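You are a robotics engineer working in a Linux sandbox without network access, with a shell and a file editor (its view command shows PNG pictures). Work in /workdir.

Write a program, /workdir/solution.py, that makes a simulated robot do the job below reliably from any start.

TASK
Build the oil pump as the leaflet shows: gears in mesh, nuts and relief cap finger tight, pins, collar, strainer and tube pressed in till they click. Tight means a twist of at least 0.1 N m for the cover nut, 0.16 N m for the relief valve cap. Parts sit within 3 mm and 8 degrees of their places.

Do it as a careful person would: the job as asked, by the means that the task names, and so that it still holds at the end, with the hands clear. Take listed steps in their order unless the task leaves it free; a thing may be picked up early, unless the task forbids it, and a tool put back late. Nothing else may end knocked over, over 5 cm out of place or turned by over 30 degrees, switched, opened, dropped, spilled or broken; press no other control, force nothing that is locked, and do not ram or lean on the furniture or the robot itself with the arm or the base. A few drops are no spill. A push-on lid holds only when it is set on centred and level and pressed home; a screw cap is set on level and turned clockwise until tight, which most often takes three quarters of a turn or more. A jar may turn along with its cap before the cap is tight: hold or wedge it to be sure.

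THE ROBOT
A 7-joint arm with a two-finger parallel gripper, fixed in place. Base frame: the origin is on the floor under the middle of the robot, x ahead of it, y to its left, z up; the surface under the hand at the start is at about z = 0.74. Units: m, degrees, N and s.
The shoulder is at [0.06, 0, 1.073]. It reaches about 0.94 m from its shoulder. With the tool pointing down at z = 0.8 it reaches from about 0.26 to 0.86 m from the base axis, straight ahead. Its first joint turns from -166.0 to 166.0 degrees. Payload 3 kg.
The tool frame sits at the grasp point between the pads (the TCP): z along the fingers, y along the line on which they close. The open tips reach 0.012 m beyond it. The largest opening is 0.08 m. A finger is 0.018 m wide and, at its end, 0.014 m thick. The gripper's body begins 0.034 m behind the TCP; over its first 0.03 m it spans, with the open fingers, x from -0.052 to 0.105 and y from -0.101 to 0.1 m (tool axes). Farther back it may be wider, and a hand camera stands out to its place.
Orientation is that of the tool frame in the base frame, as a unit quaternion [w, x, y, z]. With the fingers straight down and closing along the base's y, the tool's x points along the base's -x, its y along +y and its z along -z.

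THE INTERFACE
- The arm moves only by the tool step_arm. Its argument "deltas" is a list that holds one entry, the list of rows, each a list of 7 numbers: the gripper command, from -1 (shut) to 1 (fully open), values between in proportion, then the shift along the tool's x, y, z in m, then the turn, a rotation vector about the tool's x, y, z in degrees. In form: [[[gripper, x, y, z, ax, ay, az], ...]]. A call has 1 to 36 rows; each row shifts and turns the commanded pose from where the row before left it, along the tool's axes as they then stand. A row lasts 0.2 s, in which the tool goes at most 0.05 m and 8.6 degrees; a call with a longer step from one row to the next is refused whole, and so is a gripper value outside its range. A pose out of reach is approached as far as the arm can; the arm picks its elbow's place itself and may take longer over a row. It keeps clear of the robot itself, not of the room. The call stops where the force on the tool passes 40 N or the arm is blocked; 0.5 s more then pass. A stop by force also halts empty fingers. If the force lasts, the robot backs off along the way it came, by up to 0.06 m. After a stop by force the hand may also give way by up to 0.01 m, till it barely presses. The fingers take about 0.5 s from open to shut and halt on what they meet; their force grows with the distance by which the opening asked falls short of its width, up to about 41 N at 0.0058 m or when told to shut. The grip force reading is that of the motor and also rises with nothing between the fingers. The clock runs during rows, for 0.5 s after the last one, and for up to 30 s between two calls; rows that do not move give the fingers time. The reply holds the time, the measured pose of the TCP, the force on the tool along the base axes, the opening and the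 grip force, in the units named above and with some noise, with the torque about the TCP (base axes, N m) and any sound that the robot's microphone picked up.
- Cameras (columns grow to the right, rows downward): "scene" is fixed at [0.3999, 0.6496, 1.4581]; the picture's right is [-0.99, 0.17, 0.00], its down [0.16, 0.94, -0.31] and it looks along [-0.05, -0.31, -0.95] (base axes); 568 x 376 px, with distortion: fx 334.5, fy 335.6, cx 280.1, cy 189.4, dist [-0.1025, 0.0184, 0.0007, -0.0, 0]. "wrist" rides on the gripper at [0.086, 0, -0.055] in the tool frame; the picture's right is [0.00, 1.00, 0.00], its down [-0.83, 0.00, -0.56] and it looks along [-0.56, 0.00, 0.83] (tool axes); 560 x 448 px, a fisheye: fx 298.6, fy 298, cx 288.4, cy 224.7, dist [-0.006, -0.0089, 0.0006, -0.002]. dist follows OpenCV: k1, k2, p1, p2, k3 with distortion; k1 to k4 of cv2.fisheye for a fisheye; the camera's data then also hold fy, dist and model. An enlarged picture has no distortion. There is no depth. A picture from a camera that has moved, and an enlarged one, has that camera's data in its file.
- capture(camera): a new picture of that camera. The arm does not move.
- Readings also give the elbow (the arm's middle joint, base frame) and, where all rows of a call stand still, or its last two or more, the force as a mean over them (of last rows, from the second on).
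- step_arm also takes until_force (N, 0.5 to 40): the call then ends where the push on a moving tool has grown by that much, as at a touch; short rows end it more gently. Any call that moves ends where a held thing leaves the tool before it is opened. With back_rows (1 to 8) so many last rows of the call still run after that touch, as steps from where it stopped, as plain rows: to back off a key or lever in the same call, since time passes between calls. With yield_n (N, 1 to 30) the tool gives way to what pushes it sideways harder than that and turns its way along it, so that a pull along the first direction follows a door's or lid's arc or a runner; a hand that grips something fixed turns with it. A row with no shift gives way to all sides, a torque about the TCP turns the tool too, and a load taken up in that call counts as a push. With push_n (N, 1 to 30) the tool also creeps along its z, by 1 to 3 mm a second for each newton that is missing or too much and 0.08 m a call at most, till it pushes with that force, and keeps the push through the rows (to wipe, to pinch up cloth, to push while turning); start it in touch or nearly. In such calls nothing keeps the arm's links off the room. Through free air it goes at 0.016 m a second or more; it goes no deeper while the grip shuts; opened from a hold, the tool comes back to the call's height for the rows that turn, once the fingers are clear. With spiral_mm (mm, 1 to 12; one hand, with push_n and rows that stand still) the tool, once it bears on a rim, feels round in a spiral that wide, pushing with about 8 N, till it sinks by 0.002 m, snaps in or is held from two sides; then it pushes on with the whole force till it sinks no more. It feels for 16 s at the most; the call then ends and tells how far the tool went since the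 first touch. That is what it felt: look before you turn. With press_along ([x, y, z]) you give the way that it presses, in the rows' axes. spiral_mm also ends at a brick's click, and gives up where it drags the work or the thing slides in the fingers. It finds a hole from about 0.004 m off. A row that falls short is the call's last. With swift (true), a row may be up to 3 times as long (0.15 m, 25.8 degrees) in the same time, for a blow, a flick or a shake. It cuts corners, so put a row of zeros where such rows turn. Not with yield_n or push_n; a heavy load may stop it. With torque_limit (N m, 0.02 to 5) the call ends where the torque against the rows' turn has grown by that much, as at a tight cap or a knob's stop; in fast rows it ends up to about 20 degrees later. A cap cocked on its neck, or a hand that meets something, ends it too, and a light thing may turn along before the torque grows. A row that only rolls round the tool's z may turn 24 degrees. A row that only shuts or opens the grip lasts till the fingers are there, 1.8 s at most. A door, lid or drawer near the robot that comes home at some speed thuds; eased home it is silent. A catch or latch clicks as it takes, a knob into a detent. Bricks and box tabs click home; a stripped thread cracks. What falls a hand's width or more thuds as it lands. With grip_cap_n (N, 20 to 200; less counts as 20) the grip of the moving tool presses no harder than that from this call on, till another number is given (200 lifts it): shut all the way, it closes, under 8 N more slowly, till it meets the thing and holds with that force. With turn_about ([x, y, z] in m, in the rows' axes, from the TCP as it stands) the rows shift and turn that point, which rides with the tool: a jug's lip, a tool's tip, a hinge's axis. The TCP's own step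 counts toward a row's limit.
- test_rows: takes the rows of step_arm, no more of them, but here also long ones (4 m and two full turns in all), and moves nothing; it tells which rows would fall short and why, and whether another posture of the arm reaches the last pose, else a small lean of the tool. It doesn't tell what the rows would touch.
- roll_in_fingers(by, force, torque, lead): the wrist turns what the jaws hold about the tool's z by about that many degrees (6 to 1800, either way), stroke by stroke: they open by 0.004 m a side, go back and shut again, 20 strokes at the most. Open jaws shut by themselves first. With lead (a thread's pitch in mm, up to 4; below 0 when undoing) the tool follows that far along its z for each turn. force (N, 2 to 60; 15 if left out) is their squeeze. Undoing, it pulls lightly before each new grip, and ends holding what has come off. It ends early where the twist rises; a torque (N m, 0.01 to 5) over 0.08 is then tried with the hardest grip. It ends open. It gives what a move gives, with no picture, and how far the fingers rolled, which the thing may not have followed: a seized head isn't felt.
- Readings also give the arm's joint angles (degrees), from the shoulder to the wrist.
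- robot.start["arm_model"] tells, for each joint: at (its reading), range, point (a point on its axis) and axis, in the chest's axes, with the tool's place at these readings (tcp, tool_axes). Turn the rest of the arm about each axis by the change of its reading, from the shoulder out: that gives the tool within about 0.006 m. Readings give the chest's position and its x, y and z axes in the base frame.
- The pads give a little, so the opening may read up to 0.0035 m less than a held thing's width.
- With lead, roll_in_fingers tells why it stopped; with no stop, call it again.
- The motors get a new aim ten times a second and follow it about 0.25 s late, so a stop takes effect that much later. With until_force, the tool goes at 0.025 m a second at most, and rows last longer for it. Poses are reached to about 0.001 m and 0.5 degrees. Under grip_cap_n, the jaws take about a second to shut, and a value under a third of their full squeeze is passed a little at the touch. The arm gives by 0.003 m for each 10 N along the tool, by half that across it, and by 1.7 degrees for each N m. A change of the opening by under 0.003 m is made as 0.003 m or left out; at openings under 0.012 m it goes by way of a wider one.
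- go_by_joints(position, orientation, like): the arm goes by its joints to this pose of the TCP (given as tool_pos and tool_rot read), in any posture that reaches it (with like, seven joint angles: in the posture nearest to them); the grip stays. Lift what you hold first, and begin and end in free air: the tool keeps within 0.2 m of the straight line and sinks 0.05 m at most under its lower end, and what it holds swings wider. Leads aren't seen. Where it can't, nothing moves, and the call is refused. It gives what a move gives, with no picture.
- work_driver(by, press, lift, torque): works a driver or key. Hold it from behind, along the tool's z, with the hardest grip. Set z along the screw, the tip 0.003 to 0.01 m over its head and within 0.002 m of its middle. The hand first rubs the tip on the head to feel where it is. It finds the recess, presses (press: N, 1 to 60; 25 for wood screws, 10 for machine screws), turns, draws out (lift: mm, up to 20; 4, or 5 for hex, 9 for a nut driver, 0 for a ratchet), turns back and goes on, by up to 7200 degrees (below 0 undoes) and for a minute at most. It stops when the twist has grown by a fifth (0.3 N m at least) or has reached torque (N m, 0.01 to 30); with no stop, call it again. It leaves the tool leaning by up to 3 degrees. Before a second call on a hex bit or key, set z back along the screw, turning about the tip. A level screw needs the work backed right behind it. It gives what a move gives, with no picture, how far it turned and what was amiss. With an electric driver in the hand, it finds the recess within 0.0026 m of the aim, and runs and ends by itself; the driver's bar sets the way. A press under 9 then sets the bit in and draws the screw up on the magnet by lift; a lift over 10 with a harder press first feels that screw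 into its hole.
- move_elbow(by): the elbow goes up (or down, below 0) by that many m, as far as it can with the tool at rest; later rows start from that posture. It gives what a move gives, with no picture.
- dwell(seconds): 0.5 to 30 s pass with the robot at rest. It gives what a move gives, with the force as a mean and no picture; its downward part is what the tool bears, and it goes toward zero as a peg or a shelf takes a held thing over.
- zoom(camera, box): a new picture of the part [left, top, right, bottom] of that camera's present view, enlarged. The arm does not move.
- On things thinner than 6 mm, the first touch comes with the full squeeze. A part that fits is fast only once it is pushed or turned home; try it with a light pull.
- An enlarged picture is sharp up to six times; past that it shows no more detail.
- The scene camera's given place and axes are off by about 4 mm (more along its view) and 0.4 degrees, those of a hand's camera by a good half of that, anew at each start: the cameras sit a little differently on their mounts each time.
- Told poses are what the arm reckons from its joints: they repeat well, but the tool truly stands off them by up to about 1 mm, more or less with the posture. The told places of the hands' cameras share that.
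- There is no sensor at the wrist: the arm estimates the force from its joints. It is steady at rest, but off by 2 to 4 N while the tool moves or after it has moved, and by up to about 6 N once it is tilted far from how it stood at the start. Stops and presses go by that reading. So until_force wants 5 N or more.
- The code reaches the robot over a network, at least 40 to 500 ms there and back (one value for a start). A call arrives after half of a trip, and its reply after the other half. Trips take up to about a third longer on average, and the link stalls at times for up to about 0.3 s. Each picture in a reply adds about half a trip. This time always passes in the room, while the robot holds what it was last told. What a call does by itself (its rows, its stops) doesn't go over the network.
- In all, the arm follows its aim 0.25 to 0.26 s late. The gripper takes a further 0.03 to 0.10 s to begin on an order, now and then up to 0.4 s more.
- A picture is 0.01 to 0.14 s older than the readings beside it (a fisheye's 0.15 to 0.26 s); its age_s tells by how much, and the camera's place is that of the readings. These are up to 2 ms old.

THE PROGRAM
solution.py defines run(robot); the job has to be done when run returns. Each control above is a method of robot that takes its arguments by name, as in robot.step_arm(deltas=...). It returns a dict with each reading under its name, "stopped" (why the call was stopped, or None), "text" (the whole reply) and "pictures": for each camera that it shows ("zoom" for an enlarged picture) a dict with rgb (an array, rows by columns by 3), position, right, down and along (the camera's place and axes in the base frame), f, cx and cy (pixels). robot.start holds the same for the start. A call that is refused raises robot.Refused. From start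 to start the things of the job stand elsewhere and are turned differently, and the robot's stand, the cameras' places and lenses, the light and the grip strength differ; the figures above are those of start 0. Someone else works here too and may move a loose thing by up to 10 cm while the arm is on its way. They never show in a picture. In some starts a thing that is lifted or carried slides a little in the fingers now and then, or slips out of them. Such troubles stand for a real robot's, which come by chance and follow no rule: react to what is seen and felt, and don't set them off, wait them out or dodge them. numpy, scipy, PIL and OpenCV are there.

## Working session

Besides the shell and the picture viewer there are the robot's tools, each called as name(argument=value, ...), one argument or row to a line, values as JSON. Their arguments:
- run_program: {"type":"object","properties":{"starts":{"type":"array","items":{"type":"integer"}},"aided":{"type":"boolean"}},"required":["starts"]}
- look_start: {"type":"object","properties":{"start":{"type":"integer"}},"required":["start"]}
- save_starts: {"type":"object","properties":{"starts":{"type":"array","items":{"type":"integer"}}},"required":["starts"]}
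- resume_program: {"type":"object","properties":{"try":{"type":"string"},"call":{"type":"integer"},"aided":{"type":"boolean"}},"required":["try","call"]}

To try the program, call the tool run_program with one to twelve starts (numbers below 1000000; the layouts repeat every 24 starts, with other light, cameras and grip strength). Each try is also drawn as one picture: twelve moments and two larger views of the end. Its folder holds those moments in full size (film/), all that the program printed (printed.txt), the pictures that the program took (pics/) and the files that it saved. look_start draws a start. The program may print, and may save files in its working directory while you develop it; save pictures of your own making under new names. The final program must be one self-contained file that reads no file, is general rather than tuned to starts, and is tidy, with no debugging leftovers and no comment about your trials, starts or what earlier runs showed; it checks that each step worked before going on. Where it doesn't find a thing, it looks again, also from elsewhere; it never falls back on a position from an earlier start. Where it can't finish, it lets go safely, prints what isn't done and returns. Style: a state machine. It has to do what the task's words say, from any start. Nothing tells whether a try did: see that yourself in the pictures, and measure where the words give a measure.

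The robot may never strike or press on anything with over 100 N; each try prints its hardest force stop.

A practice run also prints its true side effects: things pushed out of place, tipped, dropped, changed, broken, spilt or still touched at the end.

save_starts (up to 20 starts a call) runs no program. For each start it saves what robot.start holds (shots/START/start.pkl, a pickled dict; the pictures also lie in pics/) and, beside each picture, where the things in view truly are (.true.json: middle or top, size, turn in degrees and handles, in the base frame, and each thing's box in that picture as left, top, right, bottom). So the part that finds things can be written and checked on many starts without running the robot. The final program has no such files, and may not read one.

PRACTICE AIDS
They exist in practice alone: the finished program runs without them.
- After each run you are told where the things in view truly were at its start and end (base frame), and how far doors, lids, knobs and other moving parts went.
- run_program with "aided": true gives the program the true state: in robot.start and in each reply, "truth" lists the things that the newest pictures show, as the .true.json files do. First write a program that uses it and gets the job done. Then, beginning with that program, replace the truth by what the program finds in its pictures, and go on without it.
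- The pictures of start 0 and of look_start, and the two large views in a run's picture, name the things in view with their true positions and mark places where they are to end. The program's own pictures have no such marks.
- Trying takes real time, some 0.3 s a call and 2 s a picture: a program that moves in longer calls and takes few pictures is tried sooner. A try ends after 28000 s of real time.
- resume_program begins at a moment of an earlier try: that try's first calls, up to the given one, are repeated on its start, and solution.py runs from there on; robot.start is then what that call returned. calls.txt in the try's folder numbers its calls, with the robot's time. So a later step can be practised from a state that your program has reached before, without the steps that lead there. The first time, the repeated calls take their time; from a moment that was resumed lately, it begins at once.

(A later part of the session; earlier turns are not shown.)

```bash
cd /workdir; cat dev/src/00_head.py dev/src/10_shape.py dev/src/20_models.py dev/src/25_seats.py
```

```text
"""Builds the gear oil pump of the leaflet. Lengths are in mm, angles in degrees, forces in N."""
import copy
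import itertools
from collections import Counter
from dataclasses import dataclass, field
from enum import Enum
from functools import cached_property

import cv2
import numpy as np
from scipy.ndimage import binary_erosion
from scipy.optimize import linear_sum_assignment
from scipy.spatial.transform import Rotation

# ---------------------------------------------------------------- poses (4 x 4 matrices)

X, Y, Z = np.eye(3)


def unit(v):
    return v / np.maximum(np.linalg.norm(v, axis=-1, keepdims=True), 1e-12)


def pose(rotation=np.eye(3), position=(0, 0, 0)):
    T = np.eye(4)
    T[:3, :3], T[:3, 3] = rotation, position
    return T


def shift(x=0.0, y=0.0, z=0.0):
    return pose(position=(x, y, z))


def turn(axis, degrees):
    return pose(cv2.Rodrigues(np.radians(degrees) * np.asarray(axis, float))[0])


def inverse(T):
    return pose(T[:3, :3].T, -T[:3, :3].T @ T[:3, 3])


def apply(T, points):
    return np.asarray(points, float) @ T[:3, :3].T + T[:3, 3]


def rotation_vector(R):
    return Rotation.from_matrix(R[:3, :3]).as_rotvec(degrees=True)


def angle_between(a, b):
    return np.degrees(np.arctan2(np.linalg.norm(np.cross(a, b)), np.dot(a, b)))


def swing(a, b):
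    """The smallest rotation that takes direction a to direction b."""
    axis = np.cross(a, b)
    if np.linalg.norm(axis) < 1e-9:
        axis = np.cross(a, X if abs(a[0]) < 0.9 else Y)
    return turn(unit(axis), angle_between(a, b))


def about(point, rotation):
    return shift(*point) @ rotation @ shift(*-np.asarray(point))


def wrap(angle, period=360.0):
    return (angle + period / 2) % period - period / 2


def heading(v):
    return np.degrees(np.arctan2(v[1], v[0]))


def level(degrees):
    return np.array([np.cos(np.radians(degrees)), np.sin(np.radians(degrees)), 0.0])


# ---------------------------------------------------------------- shapes

@dataclass
class Solid:
    """A convex outline swept along z; the profile lists (outward offset, height) from the bottom up."""
    outline: np.ndarray
    outward: np.ndarray
    profile: list
    hole: bool = False

    def ring(self, offset):
        return self.outline + offset * self.outward

    def vertices(self):
        return np.stack([np.c_[self.ring(o), np.full(len(self.outline), z)] for o, z in self.profile])


def circle_points(degrees):
    return np.c_[np.cos(np.radians(degrees)), np.sin(np.radians(degrees))]


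def lathe(profile, at=(0, 0), hole=False):
    return Solid(np.tile(np.array(at, float), (48, 1)), circle_points(np.arange(48) * 7.5), profile, hole)


def rod(radius, bottom, top, at=(0, 0), chamfer=0.0):
    if not chamfer:
        return lathe([(radius, bottom), (radius, top)], at)
    return lathe([(radius - chamfer, bottom), (radius, bottom + chamfer),
                  (radius, top - chamfer), (radius - chamfer, top)], at)


def bore(radius, bottom, top, at=(0, 0)):
    return lathe([(radius, bottom), (radius, top)], at, hole=True)


def slab(length, width, corner, bottom, top):
    centres = np.array([[1, 1], [-1, 1], [-1, -1], [1, -1]]) * [length / 2 - corner, width / 2 - corner]
    angles = np.concatenate([90 * k + np.linspace(0, 90, 7) for k in range(4)])
    return Solid(np.repeat(centres, 7, axis=0), circle_points(angles), [(corner, bottom), (corner, top)])


def prism(outline, bottom, top, hole=False):
    outline = np.array(outline, float)
    return Solid(outline, np.zeros_like(outline), [(0, bottom), (0, top)], hole)


def block(x0, x1, y0, y1, bottom, top, hole=False):
    return prism([(x0, y0), (x1, y0), (x1, y1), (x0, y1)], bottom, top, hole)


def hexagon(profile):
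    """The profile lists (half the width across the flats, height)."""
    return Solid(np.zeros((6, 2)), circle_points(30 + 60 * np.arange(6)) * 2 / np.sqrt(3), profile)


def toothed(teeth, flank, bottom, top, phase=0.0):
    """A wheel with a tooth at the phase angle; the flank lists (radius, half width) from root to tip."""
    tooth = np.array([(r, -w) for r, w in flank] + [(r, w) for r, w in flank[::-1]])
    outlines = [tooth @ turn(Z, phase + 360 / teeth * k)[:2, :2].T for k in range(teeth)]
    return [prism(outline, bottom, top) for outline in [np.vstack([o[[0, -1]] for o in outlines]), *outlines]]


class Shape:
    """A rigid thing: its volume as voxels and its edges as sample points with both face normals."""

    def __init__(self, solids, spacing=1.5, voxel=0.5):
        corners = np.vstack([s.vertices().reshape(-1, 3) for s in solids if not s.hole])
        self.solids, self.corners, self.voxel = solids, corners, voxel
        self.low, self.high = corners.min(0), corners.max(0)
        self.centre = (self.low + self.high) / 2
        self.radius = np.linalg.norm(corners - self.centre, axis=1).max()
        self._fill_voxels()
        points, tangents, first, second = map(np.vstack, zip(*(self._edge_samples(s, spacing) for s in solids)))
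        outward = unit(first + second)
        real = ~self.contains(points + 1.6 * voxel * outward) & self.contains(points - 1.6 * voxel * outward)
        real &= ~(self.contains(points + 2 * voxel * (first - second)) | self.contains(points + 2 * voxel * (second - first))
                  ) | (np.sum(first * second, axis=1) > 0.5)
        self.points, self.tangents, self.outward = points[real], tangents[real], outward[real]
        self.first, self.second = first[real], second[real]
        self.sharp = np.sum(self.first * self.second, axis=1) < np.cos(np.radians(35))
        rings = [s.vertices()[:, ::2 if len(s.outline) > 30 else 1] for s in solids if not s.hole]
        pieces = [V[k:k + 2].reshape(-1, 3) for V in rings for k in range(len(V) - 1)]
        self.piece_points, self.piece_ends = np.vstack(pieces), np.cumsum([len(piece) for piece in pieces])[:-1]
        self.skin = self._skin(2 * spacing + 0.6)
        self.hull = np.vstack([self.piece_points, self.skin[::max(1, len(self.skin) // 500)]])
        self.weight_point = self.origin + voxel * (np.argwhere(self.grid[::2, ::2, ::2]).mean(0)[::-1] * 2 + 0.5)

    @cached_property
    def fine_skin(self):
        return self._skin(max(1.0, 1.5 * self.voxel))

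    def detail(self, at, radius):
        """The same shape with only those edges that lie within the radius of an upright line."""
        part, keep = copy.copy(self), np.linalg.norm(self.points[:, :2] - at, axis=1) < radius
        for name in ('points', 'tangents', 'outward', 'first', 'second', 'sharp'):
            setattr(part, name, getattr(self, name)[keep])
        return part

    def _fill_voxels(self):
        self.origin = self.low - 2 * self.voxel
        size = np.ceil((self.high - self.origin) / self.voxel).astype(int) + 3
        self.grid = np.zeros(size[::-1], np.uint8)
        heights = self.origin[2] + self.voxel * (np.arange(size[2]) + 0.5)
        for solid in self.solids:
            offsets, levels = np.array(solid.profile, float).T
            for k in np.flatnonzero((heights > levels[0]) & (heights < levels[-1])):
                ring = (solid.ring(np.interp(heights[k], levels, offsets)) - self.origin[:2]) / self.voxel - 0.5
                cv2.fillPoly(self.grid[k], [np.round(ring * 16).astype(np.int32)], int(not solid.hole), shift=4)

    @staticmethod
    def _edge_samples(solid, spacing):
        V = solid.vertices()
        ahead = np.roll(V, -1, axis=1)
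        walls = unit(np.cross(ahead[:-1] - V[1:], ahead[1:] - V[:-1])) * (-1 if solid.hole else 1)
        caps = np.broadcast_to(Z, V[:1].shape)
        faces = np.concatenate([-caps, walls, caps])
        rings = (V, ahead, faces[:-1], faces[1:])
        meridians = (V[:-1], V[1:], np.roll(walls, 1, axis=1), walls)
        start, end, first, second = (np.vstack([a.reshape(-1, 3), b.reshape(-1, 3)]) for a, b in zip(rings, meridians))
        length = np.linalg.norm(end - start, axis=1)
        total = np.cumsum(length)
        along = np.arange(spacing / 2, total[-1], spacing)
        k = np.searchsorted(total, along)
        tangent = unit(end[k] - start[k])
        return end[k] - tangent * (total[k] - along)[:, None], tangent, first[k], second[k]

    def contains(self, points):
        index = np.clip(((points - self.origin) / self.voxel).astype(int), 0, np.array(self.grid.shape[::-1]) - 1)
        return self.grid[index[..., 2], index[..., 1], index[..., 0]] > 0

    def hides(self, points, eye):
        """Which of the points the shape hides from the eye; all in the shape's own frame."""
        rays = eye - points
        rays[np.abs(rays) < 1e-9] = 1e-9
        a, b = (self.low - points) / rays, (self.high - points) / rays
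        enter = np.maximum(np.minimum(a, b).max(1), 0)
        leave = np.minimum(np.maximum(a, b).min(1), 1)
        crossing = np.flatnonzero(leave > enter)
        steps = enter[crossing, None] + (leave - enter)[crossing, None] * np.linspace(0.1, 1, 28) ** 2
        hidden = np.zeros(len(points), bool)
        hidden[crossing] = self.contains(points[crossing, None] + steps[..., None] * rays[crossing, None]).any(1)
        return hidden

    def visible_edges(self, eye):
        """Indices of the creases and outline points that show from the eye."""
        rays = eye - self.points
        a, b = np.einsum('ij,ij->i', rays, self.first) > 0, np.einsum('ij,ij->i', rays, self.second) > 0
        index = np.flatnonzero((a != b) | (a & self.sharp))
        index = index[~self.hides(self.points[index] + 1.6 * self.voxel * self.outward[index], eye)]
        return index, (a != b)[index]

    def _skin(self, spacing):
        """Points on the surface, about that far apart."""
        points = self.origin + self.voxel * (np.argwhere(self.grid > binary_erosion(self.grid))[:, ::-1] + 0.5)
        cells = np.floor((points - self.centre) / spacing).astype(int)
        order = np.argsort(-np.linalg.norm(points - self.centre, axis=1))
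        _, first = np.unique(cells[order] @ [1, 1000, 1000000], return_index=True)
        return points[order[first]]


# ---------------------------------------------------------------- the kit

# Places in the body's frame: origin on the table under the gear housing, x along it, relief valve at -x, +y.
FACE, FLOOR, STUD_TOP, NECK_TOP = 43.2, 18.0, 69.0, 57.0
DOWELS = [(55, 0), (-55, 0)]
STUDS = [(52, 30), (-52, -30), (-52, 30), (52, -30)]
IDLER, DRIVE = (20, 0), (-20, 0)
RELIEF, OUTLET, INLET = (-25, 68), (25, 68), (0, -66)
GEAR_FLANK = [(14.65, 1.95), (18.5, 2.85), (21.5, 2.3), (23.85, 0.9)]
SQUARE = np.array([[1, 1], [-1, 1], [-1, -1], [1, -1]], float)
BOARD = 8.0
PAD_GAP = 40.0  # the opening at which the pads are looked at


def socket(at, outside, inside, top):
    return [rod(outside, BOARD, top, at), bore(inside, BOARD, top, at)]


SOCKETS = {
    'board A': [*socket((-77.8, 71.8), 11.9, 6.8, 18), *socket((0, 71.8), 11.9, 6.8, 20),
                *socket((77.8, 71.8), 11.9, 6.8, 18), *socket((0, 0), 12.8, 8.1, 16),
                *socket((25, -71.8), 10.8, 6, 14.2), *socket((-45, -71.8), 10.8, 6, 14.2)],
    'board B': [*socket((-78.4, 36.3), 14.8, 10.1, 23.3), *socket((0, 36.3), 12.7, 8.0, 23.3)],
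}
SOLIDS = {
    'body': [slab(132.1, 86.4, 14.4, 0, FACE), slab(175.6, 29.5, 7, 0, 7.9), block(-27, 27, 40, 56, 0, 30),
             bore(4.2, 0, 7.9, (78, 0)), bore(4.2, 0, 7.9, (-78, 0)),
             block(-5, 5, -17.5, 17.5, FLOOR, FACE, hole=True),
             *[bore(5.9, 30, FACE, at) for at in DOWELS],
             *[bore(24.3, FLOOR, FACE, at) for at in (IDLER, DRIVE)],
             *[bore(7.0, 4, FLOOR, at) for at in (IDLER, DRIVE)],
             *[lathe([(3.9, FACE), (3.9, 67.4), (2.7, 68.6)], at) for at in STUDS],
             rod(18.05, 0, 47.1, RELIEF), rod(11.8, 47.1, NECK_TOP, RELIEF), bore(7.9, 12, NECK_TOP, RELIEF),
             rod(16.05, 0, FACE, OUTLET), bore(8.0, 26, FACE, OUTLET),
             rod(18.0, 0, 43.0, INLET), bore(10.05, 26, 43.0, INLET)],
    'pin': [rod(6.0, 0, 22, chamfer=1.3)],
    'spindle': [rod(7.0, 0, 50, chamfer=1.3)],
    'idler gear': [*toothed(10, GEAR_FLANK, 0.3, 24.7), bore(7.15, 0.3, 24.7)],
    'drive gear': [rod(7, 0, 10.4), *toothed(10, GEAR_FLANK, 10.4, 34.6), rod(7, 34.6, 63), block(-5, 5, -5, 5, 63, 79),
                   lathe([(4, 79), (4, 88.9), (3, 89.9)])],
    'square': [block(-5, 5, -5, 5, 63, 79), lathe([(4, 79), (4, 88.9), (3, 89.9)])],
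    'cover': [slab(131.9, 86, 14.2, 0.3, 9.3), slab(68.4, 27.9, 12.9, 9.3, 25.4), bore(7.1, 0.3, 25.4, DRIVE),
              *[bore(6.15, 0.3, 9.3, at) for at in DOWELS], *[bore(4.35, 0.3, 9.3, at) for at in STUDS]],
    'nut': [lathe([(9, 0.5), (9, 1.4), (8.4, 2)]), hexagon([(6.5, 2), (6.5, 11.4), (5.95, 12)]),
            lathe([(4.25, 0.5), (4.25, 11.4), (4.85, 12)], hole=True)],
    'plunger': [lathe([(5, 0), (8, 3), (8, 8), (7, 8.9), (8, 9.8), (8, 21.2), (7.2, 22)])],
    'spring': [rod(6.9, 0.5, 29.4), bore(4.7, 0.5, 29.4)],
    'cap': [hexagon([(15, 0), (15, 21.1)]), lathe([(13.6, 21.1), (10, 24.1)]), bore(12, 0, 16)],
    'sprocket': [*toothed(18, [(22.0, 2.64), (26.9, 1.02)], 0, 6, -1.3), lathe([(14.1, 6), (14.1, 16.1), (13.2, 17)]),
                 Solid(0 * SQUARE, SQUARE, [(5.25, 0), (5.25, 16.1), (6.1, 17)], hole=True)],
    'collar': [rod(11.0, 0, 12, chamfer=0.7), bore(4.3, 0, 12)],
    'tube': [lathe([(7, 0), (8, 1), (8, 16)]), rod(12, 16, 20), rod(9, 20, 60), rod(10, 51, 53), bore(6.5, 58, 60)],
    'strainer': [lathe([(9, 0), (10, 1), (10, 15.2)]), rod(14, 15.2, 18.4),
                 lathe([(10, 18.4), (10, 53.6), (28, 70.6), (28, 81.8)])],
    'board A': [block(-119.2, 119.2, -109, 109, 0, BOARD), *SOCKETS['board A']],
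    'board B': [block(-123.5, 123.5, -78.7, 78.7, 0, BOARD), *SOCKETS['board B']],
    'label': [block(-37, 37, 0, 19, BOARD - 1, BOARD)],
    'leaflet': [block(-210, 210, 0, 297, -4, 0)],
    'pads': [block(-9.2, 8.4, y, y + 9.5, -6.1, 10.4) for y in (-PAD_GAP / 2 - 9.5, PAD_GAP / 2)],
    'finger': [block(-9.5, 9, -0.3, 15, -6.5, 11), block(-10, 10, 9, 22, -14, -6.5), block(-11, 11, 11, 28, -37, -14)],
    'palm': [block(-23, 23, -101, 101, -75, -35.5)],
}
COARSE = {'body': (1.5, 0.6), 'cover': (1.2, 0.5), 'board A': (2.5, 1.0), 'board B': (2.5, 1.0), 'leaflet': (6, 2.0),
          'label': (3, 1.0),
          'palm': (6, 2.0), 'finger': (1.0, 0.5), 'pads': (0.5, 0.25)}
SHAPES = {name: Shape(solids, *COARSE.get(name, (0.7, 0.4))) for name, solids in SOLIDS.items()}

# Turns after which a part looks nearly the same, and the detail that tells them apart.
TWINS = {'cover': (SHAPES['cover'].detail(DRIVE, 8), [turn(Z, 0), turn(Z, 180)]),
         'sprocket': (SHAPES['sprocket'].detail((0, 0), 9), [turn(Z, 20 * k) for k in range(9)]),
         'plunger': (SHAPES['plunger'], [turn(X, 0), about((0, 0, 11), turn(X, 180))])}


@dataclass
class Kind:
    """How a kind of thing looks and lies."""
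    colour: str
    shade: tuple = (-9, 9)      # range of its log brightness over the mat's
    period: float = 0           # the turn about its axis after which it looks the same; 0 if round
    tilts: tuple = (0,)         # angles between its axis and the vertical in which it may rest
    reversible: bool = False    # whether both ends are alike
    ragged: bool = False        # whether its outline follows its model only roughly


STEEL, BLACK = (-0.45, 9), (-9, -0.4)
PARTS = {
    'pin': Kind('black', BLACK, 0, (0, 90), True),
    'spindle': Kind('grey', STEEL, 0, (0, 90), True),
    'idler gear': Kind('grey', STEEL, 36, (0, 90), True),
    'drive gear': Kind('grey', STEEL, 36, (0, 31, 90, 108)),
    'cover': Kind('grey', STEEL, 360),
    'nut': Kind('gold', period=60, tilts=(0, 100, 180)),
    'plunger': Kind('grey', STEEL, 0, (0, 90, 180)),
    'spring': Kind('green', tilts=(0, 90), reversible=True, ragged=True),
    'cap': Kind('gold', period=60, tilts=(0, 90, 180)),
    'sprocket': Kind('black', BLACK, 20, (0, 180)),
    'collar': Kind('grey', STEEL, 0, (0, 90), True),
    'tube': Kind('copper', tilts=(0, 93)),
    'strainer': Kind('grey', STEEL, 0, (0, 60, 76, 180)),
}
BOARDS = {'board A': Kind('brown', period=360), 'board B': Kind('brown', period=360)}
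KINDS = {**PARTS, **BOARDS, 'body': Kind('grey', period=360), 'leaflet': Kind('white', period=360, tilts=(60,))}

# Hues as logs of red over green and of blue over green, taken from the mat's.
HUES = {'mat': (0, 0), 'grey': (0.24, 0.14), 'brown': (0.55, -0.04), 'gold': (0.45, -0.55), 'copper': (0.72, -0.36),
        'green': (-0.42, -0.3), 'blue': (0.05, 0.5)}
HIGHLIGHTS = {'black': 'grey', 'copper': 'glare', 'gold': 'glare'}  # how they look on parts of these colours


@dataclass
class Thread:
    pitch: float
    torque: float   # in N m, with a margin over what counts as tight
    grip: float     # height of the TCP over the part's foot while it is turned


@dataclass
class Seat:
    """A step of the leaflet: the part, and where and how it goes in. Heights are its origin's in the body's frame."""
    name: str
    at: tuple
    home: float
    entry: float    # where it first meets its hole or its stud
    held_to: float  # how far down it has to be brought, at the least, before the hand may let go
    bite: float     # how much of it the pads take
    clicks: bool = False
    thread: Thread = None
    hidden: bool = False

    @property
    def spare(self):
        return self.held_to - self.home

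    @property
    def drops_in(self):
        return not (self.clicks or self.thread)

    @property
    def highest(self):
        """The greatest measured height at which the part counts as home."""
        return self.home + (4 if KINDS[self.name].ragged else 2)


SEATS = [
    *[Seat('pin', at, 34, FACE, 38, 10, clicks=True) for at in DOWELS],
    Seat('spindle', IDLER, 6, FLOOR, 10, 12, clicks=True),
    Seat('idler gear', IDLER, FLOOR, 56, 34, 9),
    Seat('drive gear', DRIVE, 7.7, 33, 10, 21),
    Seat('cover', (0, 0), 43.8, 98, 45, 11),
    *[Seat('nut', at, 53.8, STUD_TOP, 60.5, 9, thread=Thread(1.25, 0.15, 15)) for at in STUDS],
    Seat('plunger', RELIEF, 14, NECK_TOP, 50, 10, hidden=True),
    Seat('spring', RELIEF, 36, NECK_TOP, 48, 11),
    Seat('cap', RELIEF, 48, 66, 53.3, 14, thread=Thread(1.5, 0.25, 21)),
    Seat('sprocket', DRIVE, 71.2, 98, 74, 9.5),
    Seat('collar', DRIVE, 88, 98, 90, 9, clicks=True),
    Seat('tube', OUTLET, 28, FACE, 31, 18, clicks=True),
    Seat('strainer', INLET, 28, FACE, 31, 14, clicks=True),
]
```

```bash
cd /workdir; cat dev/src/30_view.py
```

```text
# ---------------------------------------------------------------- pictures and edge fitting

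@dataclass
class Camera:
    """The wrist camera's told mount on the tool and the correction that calibration finds for it."""
    mount: np.ndarray
    correction: np.ndarray = field(default_factory=lambda: np.eye(4))
    mat: np.ndarray = None      # the mat's hue as this camera sees it


def told_camera_pose(picture):
    axes = np.column_stack([picture['right'], picture['down'], picture['along']])
    return pose(Rotation.from_matrix(axes).as_matrix(), 1000 * np.asarray(picture['position']))


class View:
    """An enlarged (distortion-free) wrist picture."""

    def __init__(self, picture, camera, opening=80.0):
        self.camera, self.opening = camera, opening
        self.told = told_camera_pose(picture)
        self.f, self.centre = picture['f'], np.array([picture['cx'], picture['cy']])
        self.rgb = picture['rgb']
        self.size = np.array(self.rgb.shape[1::-1])
        self.logs = np.log(cv2.GaussianBlur(self.rgb.astype(np.float32), (0, 0), 0.8) + 25)
        self._spread = {}
        self._sort_colours()

    def _sort_colours(self):
        """Labels each pixel by its hue and measures its brightness, both against the mat's."""
        red, green, blue = np.moveaxis(cv2.GaussianBlur(np.log(self.rgb.astype(np.float32) + 6), (0, 0), 1.1), -1, 0)
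        hue = np.dstack([red - green, blue - green])
        if self.camera.mat is None:
            self.camera.mat = np.median(hue[(hue[..., 0] < -0.15) & (hue[..., 1] < 0.08) & (green > 4)], axis=0)
        near = np.linalg.norm(hue - self.camera.mat, axis=-1) < 0.08
        enough = near.mean() > 0.05
        hue -= np.median(hue[near], axis=0) if enough else self.camera.mat
        self.shade = green - np.median(green[near] if enough else green)
        distances = [np.sum((hue - np.float32(h)) ** 2, axis=-1) for h in HUES.values()]
        self.colours = np.argmin(distances, axis=0).astype(np.uint8)

    @cached_property
    def edge_maps(self):
        """For eight directions, how clear an edge (0 to 255) runs that way at each pixel."""
        across, down = (cv2.Sobel(self.logs, cv2.CV_32F, *order, scale=0.25) for order in ((1, 0), (0, 1)))
        steps = [edge_contrast(down * cos - across * sin) for cos, sin in circle_points(np.arange(8) * 22.5).tolist()]
        strengths = (np.maximum(steps[k] - 1.5 * steps[k - 4], 0) for k in range(8))
        return np.stack([(255 * strength / (strength + 0.1)).astype(np.uint8) for strength in strengths])

    def responses(self, slack):
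        """The edge maps, spread by slack pixels."""
        if slack and slack not in self._spread:
            near = np.ones((2 * slack + 1,) * 2, np.uint8)
            self._spread = {slack: np.stack([cv2.blur(cv2.dilate(chart, near), (3, 3)) for chart in self.edge_maps])}
        return self._spread.get(slack, self.edge_maps)

    def apart_from(self, shapes):
        """The same view, with the edges that these (shape, pose) account for counting for little in a search."""
        known = np.zeros_like(self.edge_maps)
        for edges in filter(None, (find_edges(shape, T, self, 1, shapes, most=9999) for shape, T in shapes)):
            bins = np.round(np.arctan2(edges.normals[:, 0], -edges.normals[:, 1]) * 8 / np.pi).astype(int)
            columns, rows = np.clip(np.round(edges.found), 0, self.size - 1).astype(int).T
            for step in (-1, 0, 1):
                known[(bins + step) % 8, rows, columns] = 1
        view = copy.copy(self)
        view.edge_maps = np.where([grown(mask, 3) for mask in known], self.edge_maps // 3, self.edge_maps)
        view._spread = {}
        return view

    def shows(self, colour):
        if colour == 'glare':
            return (self.shade > 0.35) & ~self.shows('mat')
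        if colour == 'white':
            return self.shows('grey') & (self.shade > 0.1)
        core = self.shows('grey') & (self.shade < -0.35) if colour == 'black' else self.colours == list(HUES).index(colour)
        if colour in ('black', 'copper'):  # blur gives their borders to other hues
            core = cv2.morphologyEx(core.astype(np.uint8), cv2.MORPH_OPEN, np.ones((3, 3), np.uint8))
            return grown(core, 1 if colour == 'black' else 2) > 0
        return core

    @property
    def pose(self):
        return self.told @ self.camera.correction

    @property
    def tool(self):
        return self.told @ inverse(self.camera.mount)

    @property
    def eye(self):
        return self.pose[:3, 3]

    def project(self, points):
        local = apply(inverse(self.pose), points)
        return self.centre + self.f * local[..., :2] / np.maximum(local[..., 2:], 1.0)

    def on_plane(self, pixels, height):
        rays = np.c_[(np.atleast_2d(pixels) - self.centre) / self.f, np.ones(len(np.atleast_2d(pixels)))]
        rays = rays @ self.pose[:3, :3].T
        return self.eye + rays * ((height - self.eye[2]) / np.minimum(rays[:, 2], -1e-3))[:, None]

    def scale(self, point):
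        """Pixels for each mm at the point."""
        return self.f / max((point - self.eye) @ self.pose[:3, 2], 1.0)

    def margin(self, point):
        """How far inside the picture the point lies, in mm."""
        pixel = self.project(point)
        return np.minimum(pixel, self.size - pixel).min() / self.scale(point)

    def sees(self, point, margin=0.0):
        return (point - self.eye) @ self.pose[:3, 2] > 20 and self.margin(point) > margin

    def inside(self, pixels, margin=3):
        return np.all((pixels >= margin) & (pixels < self.size - margin), axis=-1)

    def sample(self, image, pixels):
        pixels = pixels.astype(np.float32)
        return cv2.remap(image, pixels[..., 0], pixels[..., 1], cv2.INTER_LINEAR, borderMode=cv2.BORDER_REPLICATE)


@dataclass
class Edges:
    """Edge points of a shape in one view, each with the picture's edge found next to it."""
    view: View
    index: np.ndarray
    points: np.ndarray
    normals: np.ndarray
    found: np.ndarray
    weight: np.ndarray
    outline: np.ndarray
    offset: np.ndarray


def find_edges(shape, T, view, reach, occluders=(), most=700):
    """Looks, within reach (mm) across each visible edge of the shape at pose T, for an edge in the picture."""
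    eye = view.eye
    index, outline = shape.visible_edges(apply(inverse(T), eye))
    points = apply(T, shape.points[index])
    pixels = view.project(points)
    along = view.project(points + 0.1 * shape.tangents[index] @ T[:3, :3].T) - pixels
    scale = view.f / np.maximum((points - eye) @ view.pose[:3, 2], 1.0)
    keep = np.flatnonzero(view.inside(pixels) & (np.linalg.norm(along, axis=1) > 0.03 * scale))
    if len(keep) > most:
        keep = keep[np.linspace(0, len(keep) - 1, most).astype(int)]
    for other, U in occluders:
        back = inverse(U)
        keep = keep[~other.hides(apply(back, points[keep] + unit(eye - points[keep])), apply(back, eye))]
    if len(keep) < 8:
        return None
    index, outline, pixels, scale, along = index[keep], outline[keep], pixels[keep], scale[keep], unit(along[keep])
    normals = along[:, ::-1] * [1, -1]

    span = max(reach * np.median(scale), 2.0)
    steps = np.arange(-np.ceil(span) - 2, np.ceil(span) + 3)
    line = pixels[:, None] + steps[None, :, None] * normals[:, None]
    ahead, behind = (view.sample(view.logs, line + side * along[:, None]) for side in (1.5, -1.5))
    profile = (ahead + behind) / 2
    across = edge_contrast(profile[:, 2:] - profile[:, :-2])
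    strength = np.maximum(across - 0.7 * edge_contrast(ahead - behind)[:, 1:-1], 0)
    left, middle, right = across[:, :-2], across[:, 1:-1], across[:, 2:]
    clarity = strength[:, 1:-1] / (strength[:, 1:-1] + 0.08)
    merit = clarity * ((middle >= left) & (middle > right)) * np.exp(-0.5 * (steps[2:-2] / (0.7 * span)) ** 2)
    best = (np.arange(len(merit)), merit.argmax(1))
    bend = np.minimum(left[best] - 2 * middle[best] + right[best], -1e-6)
    offset = steps[2:-2][best[1]] + np.clip(0.5 * (left[best] - right[best]) / bend, -0.5, 0.5)
    weight = np.where(merit[best] > 0, np.clip((clarity[best] - 0.15) / 0.5, 0, 1), 0)
    return Edges(view, index, shape.points[index], normals, pixels + offset[:, None] * normals, weight, outline,
                 offset / scale)


def edge_contrast(difference):
    """The size of a step in log colour; a change of hue counts more than one of brightness."""
    brightness = difference.mean(-1)
    return np.sqrt(brightness ** 2 + 3 * np.sum((difference - brightness[..., None]) ** 2, axis=-1))


def edge_equations(edges, T, pivot):
    """Residuals in mm and their derivatives by the thing's motion about the pivot and by the camera's own."""
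    view = edges.view
    C = view.pose
    world = apply(T, edges.points)
    local = apply(inverse(C), world)
    flat = local[:, :2] / local[:, 2:]
    residual = np.sum((view.centre + view.f * flat - edges.found) * edges.normals, axis=1) * local[:, 2] / view.f
    slope = np.c_[edges.normals, -np.sum(flat * edges.normals, axis=1)]
    slope_world = slope @ C[:3, :3].T
    by_thing = np.c_[slope_world, np.radians(np.cross(world - pivot, slope_world))]
    by_camera = -np.c_[slope, np.radians(np.cross(local, slope))]
    return residual, by_thing, by_camera


def motion(step):
    return pose(cv2.Rodrigues(np.radians(step[3:6]))[0], step[:3])


def robust_weights(edges, residual, reach):
    return edges.weight * np.where(edges.outline, 1.0, 0.6) / (1 + (residual / (0.3 * reach)) ** 2) ** 2


FREE = (30, 30, 30, 60, 60, 60)
RESTING = (30, 30, 0.001, 0.001, 0.001, 60)


def fit(shape, T, views, reaches=(3, 2, 1.2, 0.7, 0.5), freedom=FREE, axes=np.eye(3), occluders=lambda view: ()):
    """Moves the shape from pose T onto the pictures' edges.

    freedom tells how far it may go along and about the given axes (mm, degrees).
    """
    basis = np.kron(np.eye(2), axes)
    stiffness = basis @ np.diag(1 / np.array(freedom, float) ** 2) @ basis.T
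    moved = np.zeros(6)
    for reach in reaches:
        sets = [e for e in (find_edges(shape, T, view, reach, occluders(view)) for view in views) if e]
        for _ in range(3):
            pivot = apply(T, shape.centre)
            H, g = stiffness.copy(), stiffness @ moved
            for edges in sets:
                residual, J, _ = edge_equations(edges, T, pivot)
                w = robust_weights(edges, residual, reach) / (0.3 + 0.3 * reach) ** 2
                H += J.T @ (w[:, None] * J)
                g += J.T @ (w * residual)
            step = -np.linalg.solve(H + np.diag([0.5, 0.5, 0.5, 0.02, 0.02, 0.02]), g)
            moved += step
            T = about(pivot, motion(step)) @ T
    return T


def edge_support(shape, T, views, occluders=lambda view: ()):
    """The share of the shape's visible edges that the pictures bear out, 0 to 1."""
    shares = []
    for view in views:
        tolerance = max(0.45, 1.1 * np.linalg.norm(apply(T, shape.centre) - view.eye) / view.f)
        edges = find_edges(shape, T, view, 1.5 * tolerance, occluders(view))
        if edges:
            hit = edges.weight * np.exp(-0.5 * (edges.offset / tolerance) ** 4)
            shares.append(np.average(hit, weights=np.where(edges.outline, 1.0, 0.4)))
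    return float(np.mean(shares)) if shares else 0.0


def search(shape, poses, views, slack=0.7, occluders=lambda view: (), most=250):
    """Scores poses near the first one, 0 to 1, by the edges that the pictures show within slack (mm) of theirs."""
    poses, scores, total = np.asarray(poses), np.zeros(len(poses)), 1e-9
    for view in views:
        edges = find_edges(shape, poses[0], view, 1, occluders(view), most)
        if edges is None:
            continue
        responses = view.responses(int(slack * view.scale(apply(poses[0], shape.centre))))
        weights = np.where(edges.outline, 1.0, 0.5)
        total += 255 * weights.sum()
        for batch in (slice(first, first + 400) for first in range(0, len(poses), 400)):
            moved = inverse(view.pose) @ poses[batch]
            local = edges.points @ moved[:, :3, :3].transpose(0, 2, 1) + moved[:, None, :3, 3]
            tangents = shape.tangents[edges.index] @ moved[:, :3, :3].transpose(0, 2, 1)
            flat = local[..., :2] / local[..., 2:]
            along = tangents[..., :2] - flat * tangents[..., 2:]
            bins = np.round(np.arctan2(along[..., 1], along[..., 0]) * 8 / np.pi).astype(int) % 8
            pixels = np.clip(np.round(view.centre + view.f * flat).astype(int), 0, view.size - 1)
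            scores[batch] += responses[bins, pixels[..., 1], pixels[..., 0]] @ weights
    return scores / total


def nearby(T, pivot, ranges, steps, axes=np.eye(3)):
    """Pose T, then a grid of poses around it: ranges and steps along and about the three axes (mm, degrees)."""
    ticks = [np.arange(-(r // s), r // s + 1) * s for r, s in zip(ranges, steps)]
    grid = np.stack(np.meshgrid(*ticks, indexing='ij'), -1).reshape(-1, 6)
    grid = grid[np.argsort(np.sum((grid / steps) ** 2, axis=1))]
    turns = Rotation.from_rotvec(grid[:, 3:] @ axes.T, degrees=True).as_matrix()
    poses = np.tile(np.eye(4), (len(grid), 1, 1))
    poses[:, :3, :3] = turns @ T[:3, :3]
    poses[:, :3, 3] = pivot + turns @ (T[:3, 3] - pivot) + grid[:, :3] @ axes.T
    return poses


def relocate(shape, T, views, reach=6.0, spin=3.0, occluders=lambda view: ()):
    """The pose of a thing that rests level within reach (mm) and spin (degrees) of pose T."""
    step = max(1.0, reach / 7)
    poses = nearby(T, apply(T, shape.centre), (reach, reach, 0, 0, 0, spin), (step, step, 1, 1, 1, 60 * step / shape.radius))
    T = poses[search(shape, poses, views, step / 2, occluders).argmax()]
    return fit(shape, T, views, (1.5 * step, 1, 0.7, 0.5), RESTING, occluders=occluders)


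def calibrate(camera, T, body_views, pad_view):
    """Corrects the camera from views of the body, at about pose T, and of the open pads; gives the body's pose."""
    body, pads = SHAPES['body'], SHAPES['pads']
    tried = nearby(pad_view.tool, pad_view.tool[:3, 3], (6, 6, 6, 0, 0, 0), [0.75] * 6, pad_view.tool[:3, :3])
    seen = tried[search(pads, tried, [pad_view], 0.4).argmax()]
    seen = fit(pads, seen, [pad_view], (1, 0.6, 0.4), (5, 5, 5, 0.01, 0.01, 0.01))
    camera.correction = shift(*(pad_view.tool[:3, 3] - seen[:3, 3]) @ pad_view.pose[:3, :3]) @ camera.correction
    T = relocate(body, T, body_views, 8, 4)

    # The unknowns: the body's motion, the camera's, and a small offset of each view's own.
    sightings = [(body, view) for view in body_views] + [(pads, pad_view)]
    prior = 1 / np.r_[30, 30, 5, 0.1, 0.1, 30, [2.5] * 3, [0.3] * 3, [0.2] * 3 * len(sightings)] ** 2
    offsets = [relocate(body, T, [view], 4, 0)[:3, 3] - T[:3, 3] for view in body_views]
    moved = np.concatenate([np.zeros(12), *offsets, np.zeros(3)])
    for reach in (2, 1.5, 1, 0.7, 0.5, 0.5):
        H, g, pivot = np.diag(prior), prior * moved, apply(T, body.centre)
        for k, (shape, view) in enumerate(sightings):
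            own = slice(12 + 3 * k, 15 + 3 * k)
            U = shift(*moved[own]) @ (T if shape is body else view.tool)
            edges = find_edges(shape, U, view, reach, most=1200)
            if edges:
                residual, by_thing, by_camera = edge_equations(edges, U, pivot)
                J = np.zeros((len(residual), len(prior)))
                J[:, :6], J[:, 6:12], J[:, own] = by_thing * (shape is body), by_camera, by_thing[:, :3]
                w = robust_weights(edges, residual, reach) / 0.7 ** 2
                H += J.T @ (w[:, None] * J)
                g += J.T @ (w * residual)
        step = -np.linalg.solve(H, g)
        moved += step
        T = about(pivot, motion(step[:6])) @ T
        camera.correction = camera.correction @ motion(step[6:12])
    return T
```

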